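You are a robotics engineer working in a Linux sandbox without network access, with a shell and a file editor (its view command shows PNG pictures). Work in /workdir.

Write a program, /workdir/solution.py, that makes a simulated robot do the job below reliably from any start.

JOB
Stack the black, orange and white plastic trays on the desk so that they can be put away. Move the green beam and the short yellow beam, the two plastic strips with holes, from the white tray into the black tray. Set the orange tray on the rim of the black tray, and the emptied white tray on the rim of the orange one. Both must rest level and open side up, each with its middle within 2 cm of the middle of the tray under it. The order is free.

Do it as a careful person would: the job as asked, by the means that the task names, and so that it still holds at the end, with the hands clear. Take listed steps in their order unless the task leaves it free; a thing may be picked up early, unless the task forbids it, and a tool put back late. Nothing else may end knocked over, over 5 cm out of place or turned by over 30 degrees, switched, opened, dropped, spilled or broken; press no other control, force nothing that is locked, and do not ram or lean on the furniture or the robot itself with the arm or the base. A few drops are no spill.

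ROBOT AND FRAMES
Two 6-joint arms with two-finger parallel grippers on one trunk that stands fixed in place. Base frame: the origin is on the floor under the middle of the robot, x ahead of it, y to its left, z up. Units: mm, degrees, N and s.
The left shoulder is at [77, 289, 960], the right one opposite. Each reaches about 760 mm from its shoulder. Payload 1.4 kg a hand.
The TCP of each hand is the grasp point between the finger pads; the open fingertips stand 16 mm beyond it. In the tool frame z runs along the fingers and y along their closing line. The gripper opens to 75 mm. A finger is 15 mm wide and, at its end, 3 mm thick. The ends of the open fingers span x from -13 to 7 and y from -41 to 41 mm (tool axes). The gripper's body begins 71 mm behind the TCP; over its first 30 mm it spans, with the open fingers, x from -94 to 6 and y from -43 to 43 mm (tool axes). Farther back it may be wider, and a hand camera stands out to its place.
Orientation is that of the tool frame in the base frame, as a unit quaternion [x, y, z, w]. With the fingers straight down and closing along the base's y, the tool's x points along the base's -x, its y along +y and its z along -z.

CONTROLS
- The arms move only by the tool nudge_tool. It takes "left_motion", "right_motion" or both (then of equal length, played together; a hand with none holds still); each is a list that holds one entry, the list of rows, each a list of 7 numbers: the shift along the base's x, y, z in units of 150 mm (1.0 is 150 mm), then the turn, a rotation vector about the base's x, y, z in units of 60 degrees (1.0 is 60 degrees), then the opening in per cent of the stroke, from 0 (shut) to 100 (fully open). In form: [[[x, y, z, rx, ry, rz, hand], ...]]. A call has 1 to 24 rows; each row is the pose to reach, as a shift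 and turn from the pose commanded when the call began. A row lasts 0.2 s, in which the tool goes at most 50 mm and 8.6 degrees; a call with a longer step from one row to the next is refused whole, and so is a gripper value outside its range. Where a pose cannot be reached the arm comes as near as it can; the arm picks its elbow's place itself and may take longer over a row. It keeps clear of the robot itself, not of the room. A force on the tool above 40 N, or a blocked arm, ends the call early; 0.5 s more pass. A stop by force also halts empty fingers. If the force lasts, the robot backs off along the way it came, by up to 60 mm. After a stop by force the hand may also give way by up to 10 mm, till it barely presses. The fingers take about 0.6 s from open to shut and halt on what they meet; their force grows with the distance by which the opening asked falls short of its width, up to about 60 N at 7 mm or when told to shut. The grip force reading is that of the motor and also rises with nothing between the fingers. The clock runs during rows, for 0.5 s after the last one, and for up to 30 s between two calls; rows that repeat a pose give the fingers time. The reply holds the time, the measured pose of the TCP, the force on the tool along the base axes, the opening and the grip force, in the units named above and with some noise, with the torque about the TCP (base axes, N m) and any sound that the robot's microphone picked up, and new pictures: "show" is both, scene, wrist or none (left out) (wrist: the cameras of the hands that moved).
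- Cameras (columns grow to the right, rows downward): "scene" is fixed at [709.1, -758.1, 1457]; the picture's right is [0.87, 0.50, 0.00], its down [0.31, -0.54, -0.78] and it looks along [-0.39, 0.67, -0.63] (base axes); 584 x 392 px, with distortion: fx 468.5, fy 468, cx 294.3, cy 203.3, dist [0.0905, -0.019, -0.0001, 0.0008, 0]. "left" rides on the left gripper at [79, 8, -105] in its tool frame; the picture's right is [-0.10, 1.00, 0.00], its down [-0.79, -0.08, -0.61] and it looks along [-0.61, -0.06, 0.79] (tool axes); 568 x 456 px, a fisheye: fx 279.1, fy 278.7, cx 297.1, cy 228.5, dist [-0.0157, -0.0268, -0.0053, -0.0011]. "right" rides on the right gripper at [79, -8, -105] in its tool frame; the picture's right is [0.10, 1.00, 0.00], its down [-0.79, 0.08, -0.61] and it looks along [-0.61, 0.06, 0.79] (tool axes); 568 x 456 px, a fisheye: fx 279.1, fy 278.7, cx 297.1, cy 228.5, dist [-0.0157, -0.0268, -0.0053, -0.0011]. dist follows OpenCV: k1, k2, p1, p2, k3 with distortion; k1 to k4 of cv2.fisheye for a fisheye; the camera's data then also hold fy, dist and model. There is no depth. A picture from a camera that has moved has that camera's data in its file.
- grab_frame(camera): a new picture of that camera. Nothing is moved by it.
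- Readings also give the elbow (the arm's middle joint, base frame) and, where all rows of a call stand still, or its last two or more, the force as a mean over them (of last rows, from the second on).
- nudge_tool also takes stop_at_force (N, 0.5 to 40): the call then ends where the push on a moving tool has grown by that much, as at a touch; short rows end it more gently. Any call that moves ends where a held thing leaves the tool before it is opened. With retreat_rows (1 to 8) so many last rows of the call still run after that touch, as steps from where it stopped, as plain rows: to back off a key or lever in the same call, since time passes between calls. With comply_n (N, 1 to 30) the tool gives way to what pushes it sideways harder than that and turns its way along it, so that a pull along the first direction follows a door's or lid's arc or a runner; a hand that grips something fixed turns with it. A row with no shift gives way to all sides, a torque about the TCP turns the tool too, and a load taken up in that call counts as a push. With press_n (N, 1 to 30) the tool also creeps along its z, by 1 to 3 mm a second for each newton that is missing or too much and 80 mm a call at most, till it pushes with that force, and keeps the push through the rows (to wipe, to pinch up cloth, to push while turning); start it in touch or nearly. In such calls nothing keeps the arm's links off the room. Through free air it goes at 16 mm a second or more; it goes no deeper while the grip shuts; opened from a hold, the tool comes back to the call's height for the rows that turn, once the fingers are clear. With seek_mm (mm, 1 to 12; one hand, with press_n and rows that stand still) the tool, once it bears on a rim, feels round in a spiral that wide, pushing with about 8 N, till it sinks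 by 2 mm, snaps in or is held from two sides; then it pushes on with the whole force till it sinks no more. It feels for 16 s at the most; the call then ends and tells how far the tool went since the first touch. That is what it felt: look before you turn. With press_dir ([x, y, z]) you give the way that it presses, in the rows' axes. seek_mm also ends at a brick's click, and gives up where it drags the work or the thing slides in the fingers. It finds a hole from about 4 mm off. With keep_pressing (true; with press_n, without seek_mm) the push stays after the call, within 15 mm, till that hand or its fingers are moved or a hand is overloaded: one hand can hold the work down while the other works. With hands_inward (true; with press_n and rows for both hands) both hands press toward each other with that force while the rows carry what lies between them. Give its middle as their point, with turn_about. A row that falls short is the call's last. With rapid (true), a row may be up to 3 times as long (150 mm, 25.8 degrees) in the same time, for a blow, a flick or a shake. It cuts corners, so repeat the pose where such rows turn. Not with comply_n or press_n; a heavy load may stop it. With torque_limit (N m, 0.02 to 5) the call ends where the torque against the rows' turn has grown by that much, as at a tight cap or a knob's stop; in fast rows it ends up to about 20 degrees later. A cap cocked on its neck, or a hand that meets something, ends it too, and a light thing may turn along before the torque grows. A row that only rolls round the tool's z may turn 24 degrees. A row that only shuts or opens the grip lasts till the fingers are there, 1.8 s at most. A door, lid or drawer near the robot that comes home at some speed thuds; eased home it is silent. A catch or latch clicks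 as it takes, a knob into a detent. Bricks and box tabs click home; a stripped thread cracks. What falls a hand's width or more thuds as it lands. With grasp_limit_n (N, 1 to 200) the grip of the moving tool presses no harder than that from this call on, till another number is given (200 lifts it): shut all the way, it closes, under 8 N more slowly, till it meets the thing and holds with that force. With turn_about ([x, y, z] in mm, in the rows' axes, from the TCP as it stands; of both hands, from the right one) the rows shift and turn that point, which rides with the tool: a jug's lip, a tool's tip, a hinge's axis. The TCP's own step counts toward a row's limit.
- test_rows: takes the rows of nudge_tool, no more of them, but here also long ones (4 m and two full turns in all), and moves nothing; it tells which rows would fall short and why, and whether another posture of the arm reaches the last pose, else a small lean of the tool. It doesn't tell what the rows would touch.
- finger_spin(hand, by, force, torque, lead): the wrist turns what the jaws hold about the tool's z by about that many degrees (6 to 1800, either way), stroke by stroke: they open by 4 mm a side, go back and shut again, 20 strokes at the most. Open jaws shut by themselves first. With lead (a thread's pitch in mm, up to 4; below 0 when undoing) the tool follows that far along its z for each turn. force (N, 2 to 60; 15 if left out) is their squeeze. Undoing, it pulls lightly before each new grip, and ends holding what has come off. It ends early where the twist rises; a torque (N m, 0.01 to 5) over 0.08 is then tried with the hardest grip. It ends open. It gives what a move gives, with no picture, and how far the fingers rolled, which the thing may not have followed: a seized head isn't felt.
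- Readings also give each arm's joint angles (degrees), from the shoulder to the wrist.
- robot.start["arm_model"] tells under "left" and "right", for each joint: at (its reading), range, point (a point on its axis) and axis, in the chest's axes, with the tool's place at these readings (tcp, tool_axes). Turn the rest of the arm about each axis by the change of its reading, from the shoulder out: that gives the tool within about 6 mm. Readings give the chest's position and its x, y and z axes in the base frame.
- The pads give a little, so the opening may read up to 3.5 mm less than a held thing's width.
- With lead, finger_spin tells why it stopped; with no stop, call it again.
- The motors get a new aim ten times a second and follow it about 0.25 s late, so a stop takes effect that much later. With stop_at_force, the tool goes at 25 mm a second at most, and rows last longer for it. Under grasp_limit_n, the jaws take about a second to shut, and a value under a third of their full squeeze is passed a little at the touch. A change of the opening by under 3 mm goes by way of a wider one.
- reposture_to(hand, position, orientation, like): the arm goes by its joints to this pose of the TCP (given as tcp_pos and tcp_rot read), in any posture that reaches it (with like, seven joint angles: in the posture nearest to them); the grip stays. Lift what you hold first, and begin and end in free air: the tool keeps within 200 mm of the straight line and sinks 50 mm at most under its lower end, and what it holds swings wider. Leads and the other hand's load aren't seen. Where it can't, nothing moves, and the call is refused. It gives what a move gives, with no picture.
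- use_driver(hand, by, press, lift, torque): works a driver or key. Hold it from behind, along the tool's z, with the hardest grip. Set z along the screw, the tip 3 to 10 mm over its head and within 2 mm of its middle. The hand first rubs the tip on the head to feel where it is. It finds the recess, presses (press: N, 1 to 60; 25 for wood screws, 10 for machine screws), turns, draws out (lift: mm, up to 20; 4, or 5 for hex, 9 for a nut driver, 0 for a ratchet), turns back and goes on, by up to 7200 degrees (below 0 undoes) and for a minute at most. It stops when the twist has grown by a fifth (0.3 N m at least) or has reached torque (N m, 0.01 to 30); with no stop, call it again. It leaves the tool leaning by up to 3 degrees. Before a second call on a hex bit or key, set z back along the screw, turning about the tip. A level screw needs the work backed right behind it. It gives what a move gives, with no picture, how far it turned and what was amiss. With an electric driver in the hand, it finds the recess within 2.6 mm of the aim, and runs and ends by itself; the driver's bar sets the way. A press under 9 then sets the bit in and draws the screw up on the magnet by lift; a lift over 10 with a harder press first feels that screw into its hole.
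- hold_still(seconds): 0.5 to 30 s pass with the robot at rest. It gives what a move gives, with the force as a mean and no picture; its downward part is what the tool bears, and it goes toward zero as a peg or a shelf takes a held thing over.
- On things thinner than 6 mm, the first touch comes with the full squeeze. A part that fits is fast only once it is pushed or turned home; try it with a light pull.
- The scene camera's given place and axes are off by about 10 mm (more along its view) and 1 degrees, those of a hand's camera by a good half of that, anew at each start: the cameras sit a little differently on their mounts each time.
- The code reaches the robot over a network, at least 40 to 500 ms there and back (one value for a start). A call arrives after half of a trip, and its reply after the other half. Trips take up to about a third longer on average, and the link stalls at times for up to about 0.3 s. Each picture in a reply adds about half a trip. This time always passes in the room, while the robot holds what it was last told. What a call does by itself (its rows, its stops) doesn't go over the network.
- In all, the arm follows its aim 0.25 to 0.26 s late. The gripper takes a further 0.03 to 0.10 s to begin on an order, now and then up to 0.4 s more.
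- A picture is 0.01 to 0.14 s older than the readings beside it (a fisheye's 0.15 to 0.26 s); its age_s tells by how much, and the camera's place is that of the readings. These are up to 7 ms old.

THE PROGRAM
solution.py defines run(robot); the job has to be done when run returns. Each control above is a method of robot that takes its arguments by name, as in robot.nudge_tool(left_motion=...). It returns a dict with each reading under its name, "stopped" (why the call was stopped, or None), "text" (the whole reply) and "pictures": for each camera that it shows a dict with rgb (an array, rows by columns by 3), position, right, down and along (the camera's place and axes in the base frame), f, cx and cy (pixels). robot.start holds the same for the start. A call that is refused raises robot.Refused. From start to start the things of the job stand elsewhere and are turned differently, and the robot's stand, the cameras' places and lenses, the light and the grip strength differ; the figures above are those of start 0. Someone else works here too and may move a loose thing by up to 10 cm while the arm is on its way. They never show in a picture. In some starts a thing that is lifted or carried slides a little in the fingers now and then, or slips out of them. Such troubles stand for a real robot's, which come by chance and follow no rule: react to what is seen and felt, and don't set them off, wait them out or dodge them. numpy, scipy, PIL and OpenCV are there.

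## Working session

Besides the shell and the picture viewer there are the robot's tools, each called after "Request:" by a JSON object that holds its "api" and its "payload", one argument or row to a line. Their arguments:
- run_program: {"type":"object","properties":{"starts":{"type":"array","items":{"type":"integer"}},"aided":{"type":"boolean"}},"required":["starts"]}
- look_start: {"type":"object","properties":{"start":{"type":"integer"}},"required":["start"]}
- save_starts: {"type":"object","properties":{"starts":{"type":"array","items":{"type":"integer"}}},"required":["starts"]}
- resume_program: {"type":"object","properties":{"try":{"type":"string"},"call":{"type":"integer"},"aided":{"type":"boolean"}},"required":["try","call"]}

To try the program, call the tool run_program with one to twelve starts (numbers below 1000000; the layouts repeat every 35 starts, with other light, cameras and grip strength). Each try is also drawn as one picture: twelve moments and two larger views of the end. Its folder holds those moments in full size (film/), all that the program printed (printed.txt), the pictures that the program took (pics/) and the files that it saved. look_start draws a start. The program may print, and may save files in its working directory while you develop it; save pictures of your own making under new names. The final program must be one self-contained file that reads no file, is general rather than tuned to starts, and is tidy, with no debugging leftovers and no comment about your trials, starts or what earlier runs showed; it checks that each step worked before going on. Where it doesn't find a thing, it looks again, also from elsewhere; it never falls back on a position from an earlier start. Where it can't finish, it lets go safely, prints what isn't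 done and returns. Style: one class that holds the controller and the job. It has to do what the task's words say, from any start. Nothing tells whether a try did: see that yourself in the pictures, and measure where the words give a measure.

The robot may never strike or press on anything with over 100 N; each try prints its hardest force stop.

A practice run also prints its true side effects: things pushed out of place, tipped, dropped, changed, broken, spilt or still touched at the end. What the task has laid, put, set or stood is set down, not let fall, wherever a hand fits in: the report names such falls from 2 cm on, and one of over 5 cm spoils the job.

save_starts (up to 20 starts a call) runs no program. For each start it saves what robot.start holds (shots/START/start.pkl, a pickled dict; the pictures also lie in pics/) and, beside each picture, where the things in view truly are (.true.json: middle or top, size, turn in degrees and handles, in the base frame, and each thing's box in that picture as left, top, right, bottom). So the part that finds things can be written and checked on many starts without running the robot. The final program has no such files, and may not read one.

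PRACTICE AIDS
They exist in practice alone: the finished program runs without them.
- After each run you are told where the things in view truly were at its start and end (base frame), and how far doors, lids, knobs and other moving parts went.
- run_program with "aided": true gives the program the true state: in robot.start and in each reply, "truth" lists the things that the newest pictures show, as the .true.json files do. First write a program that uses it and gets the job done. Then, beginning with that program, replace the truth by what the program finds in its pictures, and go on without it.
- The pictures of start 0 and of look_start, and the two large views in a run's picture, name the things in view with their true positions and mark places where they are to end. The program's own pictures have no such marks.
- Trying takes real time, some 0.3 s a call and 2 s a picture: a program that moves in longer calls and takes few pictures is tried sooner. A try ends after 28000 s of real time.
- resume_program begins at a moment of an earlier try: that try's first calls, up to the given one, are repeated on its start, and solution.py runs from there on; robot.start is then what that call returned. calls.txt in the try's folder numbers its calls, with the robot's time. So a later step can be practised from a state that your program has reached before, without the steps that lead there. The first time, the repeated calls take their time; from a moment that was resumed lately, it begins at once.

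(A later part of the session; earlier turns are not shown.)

```bash
cd /workdir; cat build.sh; wc -l src/*.py dev/tail.py; cat src/a_head.py src/b_vision.py
```

```text
#!/bin/bash
cd /workdir
cat src/a_head.py src/b_vision.py src/c_arm.py src/d0_class.py src/d_plan.py src/e_job.py > solution.py
[ "$1" = final ] || cat dev/tail.py >> solution.py
python3 -m py_compile solution.py && wc -l solution.py
  139 src/a_head.py
  228 src/b_vision.py
  127 src/c_arm.py
  350 src/d0_class.py
   93 src/d_plan.py
  272 src/e_job.py
   47 dev/tail.py
 1256 total
"""Move two beams into the black tray and stack the orange and the white tray on it.

Lengths are in mm and angles in degrees. A pose is a 4 x 4 matrix in the robot's base frame.
"""
import functools
import itertools
from types import SimpleNamespace

import cv2
import numpy as np
from scipy.spatial.transform import Rotation

DESK = 740.0                                  # height of the desk top
TRAY_HALF = np.array([95.0, 65.0])            # a tray's pose is that of the middle of its underside
TRAY_HEIGHT, TRAY_CORNER, TRAY_WALL, TRAY_FLOOR = 40.0, 12.0, 2.5, 4.0
ROUNDING = 1.0                                # of a tray's edges
BEAM_LENGTH = {"green": 109.0, "yellow": 49.0}
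BEAM_WIDTH = 10.0
STROKE = 75.0                                 # the gripper's widest opening
BALL_RADIUS = 26.0
TRAY_GRIP_HEIGHT = 31.0                       # of the TCP over a held tray's underside
TRAY_OPENING, TRAY_RELEASE, BEAM_OPENING, BEAM_RELEASE = 36.0, 26.0, 32.0, 22.0
TRAY_CLEARANCE, BEAM_CLEARANCE = 28.0, 16.0   # of a carried thing over the rims
CENTRED, ALLOWED = 11.0, 19.0                 # offsets of stacked trays: wanted, and borne once a third is on top
LEANING = 9.0                                 # a tray tilted by more than this leans on something
BEAM_GOAL_RANGE = np.array([75.0, 45.0, 180.0, 15.0, 10.0])
DESK_AREA = np.array([[330.0, 780.0], [-480.0, 580.0]])   # x and y within which things are sought
GOOD_FIT = {"white": 0.58, "orange": 0.5, "black": 0.52}
FAIR_FIT = {"white": 0.42, "orange": 0.38, "black": 0.38}
# Pixels by which blur and shade shift the outer rim, the foot and the far and near inner rim in a picture.
EDGE_BLEED = {"white": (-1.1, 0.4, -0.4, -0.5), "orange": (0.4, 1.0, 0.4, -0.7), "black": (0.8, 1.2, 0.2, -0.9)}
STACK = (("orange", "black"), ("white", "orange"))
TRAYS = ("black", "orange", "white")
HANDS = ("left", "right")
OTHER = {"left": "right", "right": "left"}
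JOINT_LAG = np.array([[-0.2, -0.8, -0.65, -0.38, -0.3, -0.35], [0.2, 0.8, 0.25, 0.38, 0.3, 0.35]])
X, Y, Z = np.eye(3)
FLIP = np.diag([-1.0, 1.0, -1.0, 1.0])


def name_of(colour):
    return f"{colour} tray" if colour in TRAYS else f"{colour} beam"


# ---------------------------------------------------------------- geometry

def turn(vector):
    """Rotation matrices for rotation vectors in degrees."""
    vector = np.asarray(vector, float)
    return Rotation.from_rotvec(vector.reshape(-1, 3), degrees=True).as_matrix().reshape(vector.shape + (3,))


def turn_of(rotation):
    """Rotation vectors in degrees for rotation matrices."""
    return Rotation.from_matrix(rotation.reshape(-1, 3, 3)).as_rotvec(degrees=True).reshape(rotation.shape[:-1])


def pose(position, rotation=np.eye(3)):
    position = np.asarray(position, float)
    result = np.zeros(np.broadcast_shapes(position.shape[:-1], rotation.shape[:-2]) + (4, 4))
    result[..., :3, :3], result[..., :3, 3], result[..., 3, 3] = rotation, position, 1.0
    return result


def level_pose(position, yaw):
    return pose(position, turn(np.multiply.outer(yaw, Z)))


def place(frame, points):
    """Points given in a frame (or in each of many frames), in the base frame."""
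    return np.asarray(points, float) @ np.swapaxes(frame[..., :3, :3], -1, -2) + frame[..., None, :3, 3]


def moved(frame, step):
    """A frame after a step: a shift (3 numbers) and a turn about its own origin (3 numbers)."""
    return pose(frame[..., :3, 3] + step[..., :3], turn(step[..., 3:]) @ frame[..., :3, :3])


def step_between(start, end):
    rotation = end[..., :3, :3] @ np.swapaxes(start[..., :3, :3], -1, -2)
    return np.concatenate([end[..., :3, 3] - start[..., :3, 3], turn_of(rotation)], -1)


def yaw_of(frame):
    return np.degrees(np.arctan2(frame[..., 1, 0], frame[..., 0, 0]))


def yaw_near(frame, other):
    """The yaw of a thing that looks the same from both ends: the one nearer to another frame's."""
    return yaw_of(other) + (yaw_of(frame) - yaw_of(other) + 90) % 180 - 90


def tilt_of(frame):
    return np.degrees(np.arccos(np.clip(frame[..., 2, 2], -1, 1)))


def norm(vector):
    return np.linalg.norm(vector, axis=-1)


def unit(vector):
    return vector / (norm(vector)[..., None] + 1e-9)


def grid(*axes):
    return np.stack(np.meshgrid(*axes, indexing="ij"), -1).reshape(-1, len(axes)).astype(float)


@functools.lru_cache
def tray_outline(count):
    """Evenly spaced points round a tray, seen from above, and their outward normals."""
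    angles = np.radians(grid(range(0, 360, 90), np.linspace(0, 90, 7)))
    normals = np.c_[np.cos(angles.sum(1)), np.sin(angles.sum(1))]
    corners = np.sign(np.c_[np.cos(angles[:, 0] + 0.7), np.sin(angles[:, 0] + 0.7)]) * (TRAY_HALF - TRAY_CORNER)
    ring = np.c_[corners + TRAY_CORNER * normals, normals]
    ring = np.vstack([ring, ring[:1]])
    length = np.r_[0, np.cumsum(norm(np.diff(ring[:, :2], axis=0)))]
    at = (np.arange(count) + 0.5) / count * length[-1]
    ring = np.stack([np.interp(at, length, column) for column in ring.T], 1)
    return np.c_[ring[:, :2], np.zeros(count)], unit(np.c_[ring[:, 2:], np.zeros(count)])


def tier_height(height):
    """The nearest height at which a tray can stand level: on the desk or on one or two others."""
    return DESK + TRAY_HEIGHT * np.clip(np.round((height - DESK) / TRAY_HEIGHT), 0, 2)


def tray_shell(count=48):
    ring = tray_outline(count)[0]
    return np.vstack([ring, ring + TRAY_HEIGHT * Z])


def hand_parts(opening):
    """The corners of both fingers and of the gripper's body in the tool frame."""
    finger = np.array([[7, 0, 16], [7, 2.5, 16], [-5, 0, 16], [-15, 0, 6], [7, 7.5, -12], [7, 23, -46],
                       [7, 25, -62], [7, 0, -62], [-55, 0, -62], [-55, 25, -62]]) + opening / 2 * Y
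    return [finger, finger * [1, -1, 1], grid([7, -94], [-45, 0, 45], [-66, -100])]


# ---------------------------------------------------------------- pictures

def make_view(picture):
    """A picture with its camera, its colour masks and the maps in which edges are sought."""
    rgb = cv2.GaussianBlur(np.asarray(picture["rgb"], np.float32), (0, 0), 0.7)
    red, green, blue = np.moveaxis(rgb, -1, 0)
    peak = rgb.max(-1)
    bright = peak / np.percentile(peak, 82)
    vivid = (peak - rgb.min(-1)) / (peak + 15)
    light = np.log(rgb.mean(-1) + 10)
    warm = (red - blue) / (red + blue + 25)
    axes = np.array([picture["right"], picture["down"], picture["along"]], float).T
    view = SimpleNamespace(
        camera=pose(picture["position"], Rotation.from_matrix(axes).as_matrix()),
        focal=np.array([picture["f"], picture.get("fy", picture["f"])]),
        centre=np.array([picture["cx"], picture["cy"]]),
        dist=np.r_[picture.get("dist", []), np.zeros(5)],
        fisheye=picture.get("model") == "fisheye",
        rgb=rgb, light=light,
        edges={"white": (light - 1.2 * warm) / 0.035, "orange": warm / 0.06, "black": -light / 0.11},
        colours={"white": (bright > 0.4) & (vivid < 0.36),
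                 "orange": (warm > 0.33) & (green < 0.68 * red),
                 "black": (bright < 0.6) & (vivid < 0.4),
                 "yellow": (warm > 0.36) & (green > 0.66 * red) & (green < 1.05 * red),
                 "green": (green > 1.3 * red + 4) & (green > 1.12 * blue + 2),
                 "red": (red > 2.2 * green + 12) & (green < 1.3 * blue + 6)},
        hidden=np.zeros(peak.shape, np.uint8))
    if view.fisheye:
        view.hidden[:] = 1
        cv2.circle(view.hidden, tuple(int(c) for c in view.centre), int(view.focal[0]), 0, -1)
    view.hidden[:3], view.hidden[-3:], view.hidden[:, :3], view.hidden[:, -3:] = 1, 1, 1, 1
    return view


def project(view, points):
    local = (points - view.camera[:3, 3]) @ view.camera[:3, :3]
    k, radius = view.dist, np.hypot(local[..., 0], local[..., 1]) + 1e-9
    angle = np.minimum(np.arctan2(radius, local[..., 2]), 1.45 if view.fisheye else 0.95)
    if view.fisheye:
        square = angle * angle
        spread = angle * (1 + square * (k[0] + square * (k[1] + square * (k[2] + square * k[3]))))
    else:
        square = np.tan(angle) ** 2
        spread = np.tan(angle) * (1 + square * (k[0] + square * (k[1] + square * k[4])))
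    return local[..., :2] * (spread / radius)[..., None] * view.focal + view.centre


def rays(view, pixels):
    """The directions in which the camera sees these pixels."""
    angles = np.linspace(0, 1.2 if view.fisheye else 0.9, 200)
    probes = place(view.camera, np.c_[np.sin(angles), 0 * angles, np.cos(angles)])
    spreads = (project(view, probes)[:, 0] - view.centre[0]) / view.focal[0]
    offset = (pixels - view.centre) / view.focal
    angle = np.interp(norm(offset), spreads, angles)[..., None]
    return np.concatenate([unit(offset) * np.sin(angle), np.cos(angle)], -1) @ view.camera[:3, :3].T


def sample(image, pixels, outside=0.0):
    flat = pixels.reshape(-1, 2).astype(np.float32)
    padded = np.zeros((-(-len(flat) // 1024) * 1024, 2), np.float32)
    padded[:len(flat)] = flat
    values = cv2.remap(image.astype(np.float32, copy=False), padded.reshape(-1, 1024, 2), None,
                       cv2.INTER_LINEAR, borderMode=cv2.BORDER_CONSTANT, borderValue=outside)
    return values.ravel()[:len(flat)].reshape(pixels.shape[:-1])


def cover(view, points, margin):
    """Mask of the part of the picture that a convex body covers, widened by some pixels."""
    mask = np.zeros_like(view.hidden)
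    hull = cv2.convexHull(np.int32(np.round(project(view, points))))
    cv2.fillConvexPoly(mask, hull, 1)
    if margin:
        cv2.polylines(mask, [hull], True, 1, 2 * margin)
    return mask


def blobs(view, colour):
    """For each patch of a colour below the horizon: the directions in which the camera sees its pixels."""
    mask = np.uint8(view.colours[colour] & (view.hidden == 0))
    count, labels = cv2.connectedComponents(cv2.dilate(mask, np.ones((3, 3), np.uint8)))
    labels = labels * mask
    for label in np.nonzero(np.bincount(labels.ravel(), minlength=count)[1:] >= 12)[0] + 1:
        sights = rays(view, np.argwhere(labels == label)[:, ::-1].astype(float))
        if sights[:, 2].max() < -0.05:
            yield sights


def at_height(view, sights, height):
    eye = view.camera[:3, 3]
    return eye + sights * ((height - eye[2]) / sights[..., 2:])


def mount_error(looks):
    """How far a hand's camera sits from its stated place (tool frame), from the fingers' outline.

    Each look is a view, the tool's pose and the opening."""
    lines = [([7, 2.4, 15], [7, 7.2, -12], 10), ([7, 8.4, -14], [7, 22.2, -46], 10), ([7, 0.7, 16], [7, 1.7, 16], 3),
             ([-14.4, 0, 6], [-6, 0, 15], 4), ([-37.6, 0, -30], [-17, 0, 2], 8)]
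    outline = np.vstack([np.linspace(a, b, n) for a, b, n in lines])
    along = np.vstack([np.tile(unit(np.subtract(b, a)), (n, 1)) for a, b, n in lines])
    view, tool, _ = looks[0]
    axes = tool[:3, :3].T @ view.camera[:3, :3]
    best = np.zeros(3)
    for steps, blur in ((grid(*[np.arange(-13.5, 14, 1.5)] * 2, np.arange(-30, 31, 2)), 1.6),
                        (grid(*[np.arange(-1.5, 1.6, 0.25)] * 2, np.arange(-3, 3.1, 0.5)), 0.5)):
        errors, score = best + steps @ axes.T, 0.0
        for (view, tool, opening), side in itertools.product(looks, (1, -1)):
            points = place(tool, (outline + opening / 2 * Y) * [1, side, 1])
            tangent = project(view, points + (along * [1, side, 1]) @ tool[:3, :3].T) - project(view, points)
            outward = side * unit(tangent)[:, ::-1] * [1, -1]
            pixels = project(view, points - (errors @ tool[:3, :3].T)[:, None])
            light = cv2.GaussianBlur(np.log(view.rgb.max(-1) + 10), (0, 0), blur)
            rise = sample(light, pixels + outward) - sample(light, pixels - outward)
            rise = np.maximum(rise, -0.5 * rise)
            score = score + (rise / (rise + 0.25)).mean(1)
        best = errors[np.argmax(score)]
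    return best


def tray_edges(view, colour, frames, count, reach):
    """For trays at these poses: points of the silhouette and of the rim's inner edge, how a shift of each
    shows in the picture, whether it is in view, and the strength of the picture's edges across it."""
    ring, normals = tray_outline(count)
    eye = np.einsum("kij,ki->kj", frames[:, :3, :3], view.camera[:3, 3] - frames[:, :3, 3])
    facing = eye @ normals.T > (ring * normals).sum(1)
    silhouette = ring - ROUNDING * normals + np.where(facing, ROUNDING, TRAY_HEIGHT - ROUNDING)[..., None] * Z
    rim = np.broadcast_to(ring - TRAY_WALL * normals + (TRAY_HEIGHT - ROUNDING) * Z, silhouette.shape)
    points = place(frames, np.concatenate([silhouette, rim], 1))
    tangents = np.vstack([np.cross(Z, normals), np.cross(normals, Z)]) @ np.swapaxes(frames[:, :3, :3], 1, 2)
    across = unit(np.cross(tangents, points - view.camera[:3, 3]))
    pixels = project(view, points)
    shift = project(view, points + across) - pixels
    bleed = np.take(EDGE_BLEED[colour], np.concatenate([facing, 2 + facing], 1))
    line = pixels[:, :, None] + (bleed[..., None] + np.arange(-reach - 2, reach + 3))[..., None] * unit(shift)[:, :, None]
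    profile = np.concatenate([sample(view.edges[colour], line[:, :count]),
                              sample(view.light, line[:, count:]) / 0.05], 1)
    rise = (profile[..., 3:-1] - profile[..., 1:-3]) / 2
    rise = rise - 0.5 * (profile[..., 4:] - profile[..., :-4]) / 4
    if colour == "white":
        rise[:, :count][facing] = np.maximum(rise[:, :count][facing], -0.7 * rise[:, :count][facing])
    rise = np.maximum(2 * rise, 0)
    weight = np.concatenate([np.ones(facing.shape), np.where(facing, 0.8, 0.3)], 1)
    seen = sample(view.hidden, pixels, 1.0) < 0.5
    return points, across * norm(shift)[..., None], weight, seen, rise / (1 + rise)


def tray_score(view, colour, frames, count, reach):
    """How well trays at these poses match the picture (0 to 1), and the share of their edges in view."""
    _, _, weight, seen, strength = tray_edges(view, colour, frames, count, reach)
    falloff = 1 - 0.5 * (np.arange(-reach, reach + 1) / (reach + 1)) ** 2
    match = (strength * falloff).max(-1)
    in_view = (weight * seen).sum(1)
    score = ((weight * seen * match).sum(1) + 0.3 * (weight * ~seen).sum(1) * 0.5) / (in_view + 0.5 * (weight * ~seen).sum(1))
    return score * np.clip(colour_share(view, colour, frames) / 0.75, 0, 1), in_view / weight.sum(1)


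def colour_share(view, colour, frames):
    """The share of a tray's visible area that has its colour. The black tray's floor is left out: it shines."""
    points = tray_outline(20)[0] * 0.96 + 0.6 * TRAY_HEIGHT * Z
    if colour != "black":
        points = np.vstack([points, grid([-60, -20, 20, 60], [-35, 0, 35], [0.5 * TRAY_HEIGHT])])
    pixels = project(view, place(frames, points))
    seen = sample(view.hidden, pixels, 1.0) < 0.5
    return ((sample(view.colours[colour], pixels) * seen).sum(1) + 0.4) / (seen.sum(1) + 1)


def refine_trays(view, colour, frames, anchors, stiffness, reaches):
    """Slide trays onto the picture's edges, each held to its anchor by a 6 x 6 stiffness."""
    for reach in reaches:
        points, shows, weight, seen, strength = tray_edges(view, colour, frames, 72, reach + 1)
        inner, before, after = strength[..., 1:-1], strength[..., :-2], strength[..., 2:]
        offsets = np.arange(-reach, reach + 1)
        merit = inner * (inner >= before) * (inner >= after) * (1 - 0.5 * (offsets / (reach + 1)) ** 2)
        best = merit.argmax(-1)[..., None]
        inner, before, after, merit = (np.take_along_axis(a, best, -1)[..., 0] for a in (inner, before, after, merit))
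        gap = offsets[best[..., 0]] + np.clip(0.5 * (after - before) / (2 * inner - before - after + 1e-6), -0.5, 0.5)
        slope = np.concatenate([shows, np.radians(np.cross(points - frames[:, None, :3, 3], shows))], -1)
        pull = step_between(frames, anchors) @ stiffness
        step, scale = np.zeros(pull.shape), max(0.7, 0.3 * reach)
        for width in (2 * scale, scale, scale):
            left = gap - (slope @ step[..., None])[..., 0]
            trust = 0.3 * weight * seen * merit ** 2 / (1 + (left / width) ** 2) / scale ** 2
            weighted = np.swapaxes(slope * trust[..., None], 1, 2)
            firmness = weighted @ slope + stiffness
            step = np.linalg.solve(firmness, weighted @ gap[..., None] + pull[..., None])[..., 0]
        frames = moved(frames, step)
    return frames, firmness


def doubt(frame, shift, height, tilt, yaw, pivot=None, swing=0.0, slide=np.zeros(3)):
    """Covariance of a tray's pose, with what a turn of the camera about a pivot and a slide of it add."""
    covariance = np.diag(np.square([shift, shift, height, tilt, tilt, yaw], dtype=float))
    covariance[:3, :3] += np.outer(slide, slide)
    if pivot is not None:
        lever = np.c_[np.radians(np.cross(np.eye(3), frame[:3, 3] - pivot)), np.eye(3)]
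        covariance += swing ** 2 * lever.T @ lever
    return covariance


def fit_tray(view, colour, seeds, anchor, covariance):
    """The tray that fits the picture best, starting from these poses; None if none has its colour.

    Without an anchor, each seed is its own."""
    seeds = seeds[colour_share(view, colour, seeds) > 0.45]
    if not len(seeds):
        return None
    scale = view.focal[0] / norm(seeds[:, :3, 3] - view.camera[:3, 3]).mean()
    reach = int(np.clip(7 * scale, 3, 8))
    rough = np.concatenate([tray_score(view, colour, seeds[i:i + 3000], 24, reach)[0]
                            for i in range(0, len(seeds), 3000)])
    seeds = seeds[np.argsort(-rough)[:400]]
    rivals = np.tril(norm(seeds[:, None, :3, 3] - seeds[:, :3, 3]) < 45, -1).sum(1)
    seeds = seeds[rivals < 14][:32]
    stiffness = np.linalg.inv(covariance)
    anchors = seeds if anchor is None else np.broadcast_to(anchor, seeds.shape)
    frames, firmness = refine_trays(view, colour, seeds, anchors, stiffness, (reach + 3, reach, reach, 4, 3, 2, 2, 2))
    score, in_view = tray_score(view, colour, frames, 72, 1)
    stray = step_between(anchors, frames)
    best = np.argmax(score - 0.002 * (stray @ stiffness * stray).sum(1))
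    return SimpleNamespace(pose=frames[best], score=score[best], in_view=in_view[best],
                           spread=np.sqrt(np.diag(np.linalg.inv(firmness[best]))))


def fit_tray_near(view, colour, guess, covariance, count=3000):
    steps = np.random.default_rng(0).multivariate_normal(np.zeros(6), covariance, count)
    return fit_tray(view, colour, moved(guess, steps * np.linspace(0, 1.4, count)[:, None] ** 0.3), guess, covariance)
```

```bash
cd /workdir; cat src/c_arm.py src/d0_class.py
```

```text
# ---------------------------------------------------------------- arms and room to move

def make_arm(start, hand):
    """An arm's measures from its model, and what is learnt about it on the way.

    Its joints here: azimuth, shoulder from upright, elbow from straight, wrist pitch, wrist yaw, roll."""
    model = start["arm_model"][hand]
    real = [i for i, axis in enumerate(model["axis"]) if np.any(axis)]
    point, axis, limits = (np.array(model[key], float)[real] for key in ("point", "axis", "range"))
    point, tcp = point + start["chest position"], np.add(model["tcp"], start["chest position"])
    wrist = point[4] + axis[4] * ((point[5] - point[4]) @ axis[4])
    arm = SimpleNamespace(
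        base=np.r_[point[0, :2], point[1, 2]], shoulder=norm(point[1, :2] - point[0, :2]),
        links=norm(np.diff([*point[1:4], wrist], axis=0)), wrist=np.array(model["tool_axes"]) @ (wrist - tcp))
    joints = joints_for(arm, pose(tcp, np.array(model["tool_axes"]).T))[0]
    arm.limits = limits + (joints - np.array(model["at"])[real])[:, None]
    arm.limits[[0, 2, 4, 5]] = [-100, 100], [8, 150], limits[4] - limits[4].mean(), limits[5]
    return arm


def joints_for(arm, tools):
    """Joint angles for tool poses, and by how many mm the arm could still stretch."""
    wrist = tools[..., :3, :3] @ arm.wrist + tools[..., :3, 3] - arm.base
    azimuth = np.arctan2(wrist[..., 1], wrist[..., 0])
    local = turn(np.multiply.outer(-np.degrees(azimuth), Z)) @ tools[..., :3, :3]
    pitch = np.arctan2(local[..., 0, 2], local[..., 2, 2]) % (2 * np.pi)
    yaw = np.arcsin(np.clip(-local[..., 1, 2], -1, 1))
    roll = np.arctan2(local[..., 1, 0], local[..., 1, 1])
    upper, lower, last = arm.links
    out = norm(wrist[..., :2]) - arm.shoulder - last * np.sin(pitch)
    up = wrist[..., 2] - last * np.cos(pitch)
    span = np.hypot(out, up)
    elbow = np.arccos(np.clip((span ** 2 - upper ** 2 - lower ** 2) / (2 * upper * lower), -1, 0.99))
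    shoulder = np.arctan2(out, up) - np.arctan2(lower * np.sin(elbow), upper + lower * np.cos(elbow))
    joints = np.stack([azimuth, shoulder, elbow, pitch - shoulder - elbow, yaw, roll], -1)
    return np.degrees(joints), upper + lower - span


def arm_chain(arm, joints):
    """The tool's pose for these joint angles, and the places of shoulder, elbow and both wrist joints."""
    rotation = turn(np.multiply.outer(joints[..., 0], Z))
    points = [arm.base + arm.shoulder * rotation[..., 0]]
    for index, length in enumerate(arm.links):
        rotation = rotation @ turn(np.multiply.outer(joints[..., index + 1], Y))
        points.append(points[-1] + length * rotation[..., 2])
    rotation = rotation @ turn(np.multiply.outer(joints[..., 4], X)) @ turn(np.multiply.outer(joints[..., 5], Z))
    return pose(points[-1] - rotation @ arm.wrist, rotation), points


def arm_balls(arm, tools):
    """Balls that enclose the hand and the forearm: middles and radii."""
    hand = np.array([[-5, 0, -5, 25], [-20, 0, -45, 45], [-15, 0, -85, 50], [-65, 0, -85, 50],
                     [75, 0, -110, 25], [-44, 0, -135, 45], [-60, 0, -175, 60]])
    _, (_, elbow, wrist, _) = arm_chain(arm, joints_for(arm, tools)[0])
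    forearm = np.stack([wrist + share * (elbow - wrist) for share in (0, 0.25, 0.5, 0.75, 1)], -2)
    return np.concatenate([place(tools, hand[:, :3]), forearm], -2), np.r_[hand[:, 3], [50] * 5]


def pointing(heading, lean, side=0.0):
    """Tool orientation: fingers down, camera facing the heading, leaning that way and to the side."""
    heading, lean, side = np.broadcast_arrays(heading, lean, side)
    return (turn(np.multiply.outer(heading, Z)) @ turn(np.multiply.outer(-lean, Y))
            @ turn(np.multiply.outer(side, X)) @ np.diag([-1.0, 1.0, -1.0]))


def pointing_angles(tool):
    return Rotation.from_matrix(tool[:3, :3] * [-1, 1, -1]).as_euler("ZYX", degrees=True) * [1, -1, 1]


def raised(frame, height):
    return pose(frame[..., :3, 3] + np.multiply.outer(height, Z), frame[..., :3, :3])


def lack(value, wanted, scale):
    """Cost of a value that falls short of what is wanted."""
    return (np.maximum(wanted - value, 0) / scale) ** 2


def into(frame, points):
    return (points - frame[:3, 3]) @ frame[:3, :3]


def outside_tray(local):
    """Signed distance, seen from above, of points in a tray's frame from its outline."""
    beyond = np.abs(local[..., :2]) - (TRAY_HALF - TRAY_CORNER)
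    return norm(np.maximum(beyond, 0)) + np.minimum(beyond.max(-1), 0) - TRAY_CORNER


def on_desk(point):
    return ((point[:2] > DESK_AREA[:, 0]) & (point[:2] < DESK_AREA[:, 1])).all()


def gap_to_walls(tray, points):
    local = into(tray, points)
    aside = np.maximum(np.abs(outside_tray(local) + TRAY_WALL / 2) - TRAY_WALL / 2, 0)
    return np.hypot(aside, np.maximum(local[..., 2] - TRAY_HEIGHT, 0))


def beam_axis(colour, count=7):
    """Points along a beam's axis; its pose is that of the middle of its underside."""
    return np.outer(np.linspace(-0.5, 0.5, count), X * (BEAM_LENGTH[colour] - BEAM_WIDTH)) + BEAM_WIDTH / 2 * Z


def hand_probes(opening):
    """Small balls on the fingers, the gripper's body and the camera: middles and radii."""
    edges = np.vstack([np.linspace(a, b, 7) for a, b in (
        ([7, 0, 16], [7, 0, -62]), ([-5, 0, 16], [-55, 0, -62]), ([7, 2, 16], [7, 23, -50]), ([-5, 2, 16], [-45, 23, -50]))])
    fingers = np.vstack([edges + opening / 2 * Y, (edges + opening / 2 * Y) * [1, -1, 1]])
    others = np.vstack([grid([7, -45, -94], [-45, 0, 45], [-68], [0]), [[79, 0, -108, 22], [40, 0, -115, 12]]])
    return np.vstack([fingers, others[:, :3]]), np.r_[np.zeros(len(fingers)), others[:, 3]]


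def cheapest(random, cost, low, high, count=4000):
    """The numbers between these bounds that cost least, and their cost."""
    low, high = np.array(low, float), np.array(high, float)
    tries = random.uniform(low, high, (count, len(low)))
    for scale in (0.1, 0.06, 0.03, 0.015):
        best = tries[np.argsort(cost(tries))[:40]]
        near = np.repeat(best, 25, 0)
        tries = np.vstack([best, np.clip(near + random.normal(0, scale, near.shape) * (high - low), low, high)])
    costs = cost(tries)
    return tries[costs.argmin()], costs.min()


PARKED = {"left": pose([330, 350, 930], pointing(0, 10)), "right": pose([330, -350, 930], pointing(0, 10))}


class TrayStacker:
    """Drives both arms, keeps track of the things on the desk and does the job.

    A step that goes wrong raises RuntimeError; the job then lets go, looks anew and goes on from what it sees."""

    def __init__(self, robot):
        self.robot = robot
        self.random = np.random.default_rng(0)
        self.trays, self.beams, self.ball = {}, {}, None
        self.last_seen = {}                   # where the things that are lost were last
        self.arms = {hand: make_arm(robot.start, hand) for hand in HANDS}
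        self.read(robot.start)
        for hand, arm in self.arms.items():
            view = make_view(robot.start["pictures"][hand])
            arm.command, arm.opening, arm.lag = arm.reading, STROKE, JOINT_LAG.copy()
            arm.twist, arm.shift, arm.known = np.eye(3), np.zeros(3), False
            arm.stated_mount = np.linalg.inv(arm.reading) @ view.camera
            arm.finger_looks, arm.load = [], None
            self.calibrate(hand, view)

    # ------------------------------------------------------------ what is known

    def top(self):
        """The height of the highest thing on the desk."""
        return max([DESK + 2 * BALL_RADIUS] + [place(tray, tray_shell())[:, 2].max() for tray in self.trays.values()])

    def holder(self, colour):
        """The tray in which a beam lies; None if it lies elsewhere."""
        for name, tray in self.trays.items():
            local = into(tray, self.beams[colour][:3, 3])
            if outside_tray(local) < 0 and abs(local[2] - TRAY_FLOOR) < 12:
                return name
        return None

    def pile(self, colour):
        """A tray and those over and under it, from the top down."""
        near = [name for name, tray in self.trays.items() if norm(tray[:2, 3] - self.trays[colour][:2, 3]) < 110]
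        return sorted(near, key=lambda name: -self.trays[name][2, 3])

    def covered(self, colour):
        return self.trays[self.pile(colour)[0]][2, 3] > self.trays[colour][2, 3] + 8

    def rests_on(self, colour, under):
        if colour not in self.trays or under not in self.trays:
            return False
        offset = into(self.trays[under], self.trays[colour][:3, 3])
        return (norm(offset[:2]) < (ALLOWED if self.covered(colour) else CENTRED)
                and abs(offset[2] - TRAY_HEIGHT) < 8 and tilt_of(self.trays[colour]) < 4)

    def set_tray(self, colour, tray, alone=False):
        """Note a tray's pose; the beams in it go along, and the rest of its pile unless it has moved alone."""
        change = tray @ np.linalg.inv(self.trays[colour])
        names = [colour] if alone or tilt_of(change) > 0.1 or abs(change[2, 3]) > 1 else self.pile(colour)
        for beam in self.beams:
            if self.holder(beam) in names:
                self.beams[beam] = change @ self.beams[beam]
        for name in names:
            self.trays[name] = change @ self.trays[name]

    def lose(self, colour, why):
        """Forget where a thing is, so that it is sought again, and give up the step."""
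        known = self.trays if colour in TRAYS else self.beams
        if colour in known:
            self.last_seen[colour] = known.pop(colour)
        raise RuntimeError(f"the {name_of(colour)} {why}")

    # ------------------------------------------------------------ moving

    def read(self, reply):
        for hand, arm in self.arms.items():
            arm.reading = pose(reply[f"{hand}_tcp_pos"], Rotation.from_quat(reply[f"{hand}_tcp_rot"]).as_matrix())
            arm.width = reply[f"{hand}_grip_width"]

    def tool(self, hand):
        """The hand's true pose: its reading with the error that the camera has shown."""
        arm = self.arms[hand]
        return pose(arm.reading[:3, 3] + arm.shift, arm.reading[:3, :3] @ arm.twist)

    def as_read(self, hand, tools):
        arm = self.arms[hand]
        return pose(tools[..., :3, 3] - arm.shift, tools[..., :3, :3] @ arm.twist.T)

    def play(self, hand, commands):
        """Send commanded poses to an arm, in rows and calls of the allowed length."""
        arm = self.arms[hand]
        rows, last = [], arm.command
        for command in commands:
            step = step_between(last, command)
            count = int(max(norm(step[:3]) / 45, norm(step[3:]) / 7)) + 1
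            rows += [moved(last, step * (i + 1) / count) for i in range(count)]
            last = command
        for part in np.array_split(np.array(rows), -(-len(rows) // 24)):
            steps = step_between(arm.command, part) / [150, 150, 150, 60, 60, 60]
            motion = np.c_[steps, np.full(len(part), 100 * arm.opening / STROKE)].tolist()
            reply = self.robot.nudge_tool(**{f"{hand}_motion": [motion]})
            self.read(reply)
            hindered = reply["stopped"] or "out of reach" in reply["text"] and \
                norm(step_between(arm.reading, part[-1]) / [25, 25, 25, 6, 6, 6]) > 1
            arm.command = arm.reading if hindered else part[-1]
            self.check_grip(hand)
            if hindered:
                raise RuntimeError(f"the {hand} arm did not get there: {reply['stopped'] or 'out of reach'}")

    def check_grip(self, hand):
        arm = self.arms[hand]
        if arm.load and arm.width < arm.load.least_width:
            load, arm.load = arm.load, None
            self.last_seen[load.colour] = self.tool(hand) @ np.linalg.inv(load.grip)
            self.lose(load.colour, "has slipped out of the fingers")

    def move(self, hand, *goals, pace=1.0, pivot=np.zeros(3), touching=False):
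        """Go through these true poses, a point of the tool in straight lines, leading each joint by its friction."""
        arm = self.arms[hand]
        path = [self.tool(hand)]
        for goal in goals:
            ends = np.array([np.r_[place(tool, [pivot])[0], pointing_angles(tool)] for tool in (path[-1], goal)])
            change = ends[1] - ends[0]
            count = int(max(norm(change[:3]) / 26, norm(change[3:]) / 5.2) / pace) + 2
            shares = np.arange(1, count + 1) / count
            for at in ends[0] + np.outer(shares - 0.08 * np.sin(2 * np.pi * shares), change):
                rotation = pointing(*at[3:])
                path.append(pose(at[:3] - rotation @ pivot, rotation))
        joints = np.clip(joints_for(arm, self.as_read(hand, np.array(path)))[0], *(arm.limits + [2, -2]).T)
        lead = joints_for(arm, arm.command)[0] - joints[0]
        aims = []
        for before, after in zip(joints, joints[1:]):
            lead = np.clip(lead + 8 * (after - before), *arm.lag)
            aims.append(after + lead)
        self.play(hand, arm_chain(arm, np.array(aims + aims[-1:]))[0])
        missed = joints[-1] - joints_for(arm, arm.reading)[0]
        if not touching and np.abs(missed).max() < 2.5:
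            lag = arm.lag + np.clip(missed, -1, 1) * (0.4 * (lead == arm.lag) + 0.15)
            arm.lag = np.sort(np.clip(lag, JOINT_LAG - 1.2, JOINT_LAG + 1.2), 0)

    def set_opening(self, hand, opening):
        arm = self.arms[hand]
        arm.opening = opening
        self.play(hand, [arm.command] * 2)

    def rise(self, hand):
        """Draw the hand straight up, clear of everything on the desk."""
        lacking = self.top() + 40 - self.tool(hand)[2, 3]
        if lacking > 10:
            self.move(hand, raised(self.tool(hand), lacking), pace=0.7)

    def travel(self, hand, goal, opening=STROKE, polite=True):
        """Take the empty hand to a pose, over the top of everything on the desk."""
        self.rise(hand)
        if polite:
            self.make_way(hand, goal)
        self.arms[hand].opening = opening
        lacking = self.top() + 40 - goal[2, 3]
        self.move(hand, *([raised(goal, lacking)] if lacking > 15 else []), goal)

    def make_way(self, hand, goal):
        """Send the other arm aside if it stands where this one is going."""
        other = OTHER[hand]
        if not self.arms[other].load and self.gap_to(self.swept(hand, [self.tool(hand), goal]), other, self.tool(other)) < 45:
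            self.park(other)

    def park(self, hand):
        if norm(self.tool(hand)[:3, 3] - PARKED[hand][:3, 3]) > 40:
            self.travel(hand, PARKED[hand], polite=False)

    def swept(self, hand, tools):
        """Balls that enclose an arm on its way through these poses."""
        middles, radii = arm_balls(self.arms[hand], np.array(tools))
        middles = np.concatenate([np.linspace(a, b, 4) for a, b in zip(middles, middles[1:])] + [middles[-1:]])
        return middles.reshape(-1, 3), np.tile(radii, len(middles))

    def gap_to(self, balls, hand, tools):
        middles, radii = arm_balls(self.arms[hand], tools)
        return (norm(middles[..., None, :] - balls[0]) - radii[:, None] - balls[1]).min((-1, -2))

    # ------------------------------------------------------------ looking

    def calibrate(self, hand, view):
        """Find the camera's true seat on the hand from where it sees the fingers."""
        arm = self.arms[hand]
        arm.finger_looks.append((view, view.camera @ np.linalg.inv(arm.stated_mount), arm.width))
        arm.mount = pose(mount_error(arm.finger_looks)) @ arm.stated_mount
        arm.outlook = SimpleNamespace(**{**vars(view), "camera": arm.mount})
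        for part in hand_parts(STROKE):
            arm.outlook.hidden = arm.outlook.hidden | cover(arm.outlook, part, 10)

    def look(self, camera):
        """A new view, with its camera's pose corrected and the robot's hands masked."""
        view = make_view(self.robot.grab_frame(camera=camera)["pictures"][camera])
        view.hand = camera if camera in HANDS else None
        if view.hand:
            arm = self.arms[camera]
            arm.reading = view.camera @ np.linalg.inv(arm.stated_mount)
            if arm.width > 30 and len(arm.finger_looks) < 3:
                self.calibrate(camera, SimpleNamespace(**vars(view)))
            view.camera = self.tool(camera) @ arm.mount
        for hand, arm in self.arms.items():
            for part in hand_parts(arm.width):
                view.hidden = view.hidden | cover(view, place(self.tool(hand), part), 3 if hand == camera else 6)
        return view

    def behind(self, view, colour, guess, held=None):
        """The view with what the trays on top of this one cover masked."""
        masked = SimpleNamespace(**vars(view))
        for tray in [tray for other, tray in self.trays.items() if other != colour] + ([] if held is None else [held]):
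            if tray[2, 3] > guess[2, 3] + 8:
                masked.hidden = masked.hidden | cover(view, place(tray, tray_shell()), 3)
        return masked

    def sight(self, view, colour, guess, doubts, held=None):
        """Fit a tray near a guess, with ever wider doubts; a wider one has to fit clearly better. None if none fits."""
        masked, best = self.behind(view, colour, guess, held), None
        for covariance in doubts:
            fit = fit_tray_near(masked, colour, guess, covariance)
            if fit and fit.in_view > 0.25 and fit.score > (best.score + 0.06 if best else FAIR_FIT[colour]):
                best = fit
            if best and best.score > GOOD_FIT[colour] + 0.1:
                break
        return best

    def register(self, view, colour, anew=False):
        """Find a tray in a hand's view and, as it stands level, the error of that hand's reading.

        Its place is noted if it has moved or is to be measured anew. Returns whether it was found."""
        arm, guess = self.arms[view.hand], self.trays[colour]
        pivot, swing = self.tool(view.hand)[:3, 3], 2.2 if arm.known else 3.5
        doubts = [doubt(guess, 10, 6, 0.1, 2, pivot, swing)]
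        if into(guess, view.camera[:3, 3])[2] > 100:
            doubts.append(doubt(guess, 50, 6, 0.1, 8, pivot, swing))
        if anew and colour in self.last_seen:
            doubts.append(doubt(guess, 25, 20, 10, 15))
        fit = self.sight(view, colour, guess, doubts)
        if not fit:
            return False
        if tilt_of(fit.pose) > LEANING and colour in self.last_seen:
            self.set_tray(colour, fit.pose)
            return True
        rotation = turn(np.degrees(np.cross(fit.pose[:3, 2], Z)))
        left = yaw_of(guess) - yaw_near(pose(pivot, rotation) @ fit.pose, guess)
        stayed = norm(fit.pose[:2, 3] - guess[:2, 3]) < 32 and abs(left) < 9
        if stayed:
            rotation = turn(left * (0.4 if arm.known else 1.0) * Z) @ rotation
        mend = pose(pivot - rotation @ pivot, rotation)
        found = mend @ fit.pose
        shift = np.r_[guess[:2, 3], tier_height(found[2, 3])] - found[:3, 3]
        if anew or not stayed:
            shift[:2] = -arm.shift[:2] if anew else 0
        arm.twist = arm.reading[:3, :3].T @ rotation @ arm.reading[:3, :3] @ arm.twist
        arm.shift, arm.known = arm.shift + shift, True
        view.camera = pose(shift) @ mend @ view.camera
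        self.set_tray(colour, level_pose(found[:3, 3] + shift, yaw_near(found, guess)), alone=not stayed)
        return True

    def refit(self, view, colour, shift, held=None):
        """The pose of a level tray in a view whose camera is known well; None if it is not seen there."""
        guess = self.trays[colour]
        fit = self.sight(view, colour, guess, [doubt(guess, shift, 1.5, 0.7, 2), doubt(guess, 45, 1.5, 0.7, 8)], held)
        if fit and (fit.score > GOOD_FIT[colour] or norm(fit.pose[:2, 3] - guess[:2, 3]) < 3 * shift):
            return level_pose([*fit.pose[:2, 3], guess[2, 3]], yaw_near(fit.pose, guess))
        return None

    def follow(self, view, colour, held=None):
        """Note it if a watched tray has shifted."""
        tray = self.refit(view, colour, 3, held)
        if tray is not None and norm(tray[:3, 3] - self.trays[colour][:3, 3]) > 4:
            self.set_tray(colour, tray, alone=True)

    def search_tray(self, view, colour):
        """Look for a tray all over the desk and, if it has fallen, in any attitude near where it was last."""
        spots = grid(np.arange(*DESK_AREA[0], 12), np.arange(*DESK_AREA[1], 12), [DESK])
        around = project(view, spots[:, None] + grid([-60, 0, 60], [-60, 0, 60], [20]))
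        spots = spots[sample(view.colours[colour] & (view.hidden == 0), around).sum(1) > 1.5]
        seeds = level_pose(spots[:, None], np.arange(0, 180, 12.0)).reshape(-1, 4, 4)
        slide = view.camera[:3, 2] * (8 if view.hand else 30)
        best = fit_tray(view, colour, seeds, None, doubt(None, 15, 6, 2.5 if view.hand else 0.7, 10, slide=slide))
        if not best or best.score < GOOD_FIT[colour] or best.in_view < 0.45:
            return
        middle = at_height(view, best.pose[:3, 3] - view.camera[:3, 3], DESK)
        self.trays[colour] = level_pose(middle, yaw_of(best.pose))

    def find_beam(self, view, colour):
        """Find a beam that lies in a tray or on the desk; returns whether it was found."""
        length, best = BEAM_LENGTH[colour], None
        floors = sorted(self.trays.values(), key=lambda tray: -tray[2, 3])
        for sights in blobs(view, colour):
            for tray in floors + [None]:
                floor = DESK if tray is None else tray[2, 3] + TRAY_FLOOR
                points = at_height(view, sights, floor + BEAM_WIDTH / 2)
                if tray is None or outside_tray(into(tray, points.mean(0))) < 0:
                    break
            flat = points[:, :2] - points[:, :2].mean(0)
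            along = np.r_[np.linalg.eigh(flat.T @ flat)[1][:, 1], 0]
            across = np.cross(Z, along)
            ends, sides = np.percentile(points @ along, [0.5, 99.5]), np.percentile(points @ across, [3, 97])
            parallax = BEAM_WIDTH * 0.8 * abs(sights.mean(0) @ np.c_[along, across]) / -sights[:, 2].mean()
            seen, width = np.r_[np.diff(ends), np.diff(sides)] - parallax
            middle = ends.mean() * along + sides.mean() * across + floor * Z
            if not (0.4 * length < seen < length + 20 and 2 < width < 17 and seen > 1.8 * width and on_desk(middle)):
                continue
            if colour in self.beams and seen < length - 6:
                slack = (length - seen) / 2
                middle += along * np.clip((self.beams[colour][:3, 3] - middle) @ along, -slack, slack)
            misfit = abs(seen - length) / length + abs(width - BEAM_WIDTH) / 20
            if best is None or misfit < best[0]:
                heading = np.degrees(np.arctan2(along[1], along[0]))
                former = yaw_of(self.beams[colour]) if colour in self.beams else 0.0
                best = misfit, level_pose(middle, former + (heading - former + 90) % 180 - 90)
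        if best:
            self.beams[colour] = best[1]
        return best is not None

    def find_ball(self, view):
        """Note the red ball, which rolls off at a touch, if it is in full view."""
        for sights in blobs(view, "red"):
            middle = at_height(view, sights.mean(0), DESK + BALL_RADIUS)
            radius = np.sqrt(len(sights) / np.pi) / view.focal[0] * norm(middle - view.camera[:3, 3])
            if 0.75 < radius / BALL_RADIUS < 1.4 and on_desk(middle + 60 * Y):
                self.ball = middle

    def viewpoint(self, hand, points, elevation, distance, balls=None):
        """A pose from which the hand's camera sees these points, past some balls and clear of them."""
        arm, now, top = self.arms[hand], self.tool(hand), self.top()
        middle = points.mean(0)
        radial = np.degrees(np.arctan2(*(middle - arm.base)[1::-1]))

        def poses(numbers):
            bearing, steep, away, aside, lean = numbers.T
            eye = middle - away[:, None] * (turn(np.outer(bearing, Z)) @ turn(np.outer(steep, Y)))[..., 0]
            rotation = pointing(bearing + aside, lean)
            return pose(eye - rotation @ arm.mount[:3, 3], rotation)

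        def cost(numbers):
            tools = poses(numbers)
            pixels = project(arm.outlook, place(np.linalg.inv(tools), points))
            total = 25 * sample(arm.outlook.hidden, pixels, 1.0).mean(1)
            total += lack(-norm(pixels - arm.outlook.centre).max(1), -190, 40)
            total += ((numbers[:, 1] - elevation) / 12) ** 2 + ((numbers[:, 2] - distance) / 60) ** 2
            total += self.strain(hand, tools) + lack(tools[:, 2, 3], top + 45, 8) + lack(-tools[:, 0, 3], -660, 20)
            total += (np.abs(yaw_of(tools @ FLIP) - yaw_of(now @ FLIP)) / 120) ** 2
            if balls is not None:
                total += lack(self.gap_to(balls, hand, tools), 75, 12)
                eyes = place(tools, [arm.mount[:3, 3]])
                sights, offsets = points - eyes, balls[0][-12:] - eyes
                depth = np.clip(offsets @ np.swapaxes(unit(sights), 1, 2), 0, norm(sights)[:, None])
                miss = norm(offsets[:, :, None] - depth[..., None] * unit(sights)[:, None])
                total += 8 * (miss < 0.8 * balls[1][-12:, None]).any(1).mean(1)
            return total

        numbers, _ = cheapest(self.random, cost, [radial - 100, 22, 190, -35, 0], [radial + 100, 80, 480, 35, 50], 1500)
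        return poses(numbers[None])[0]
```

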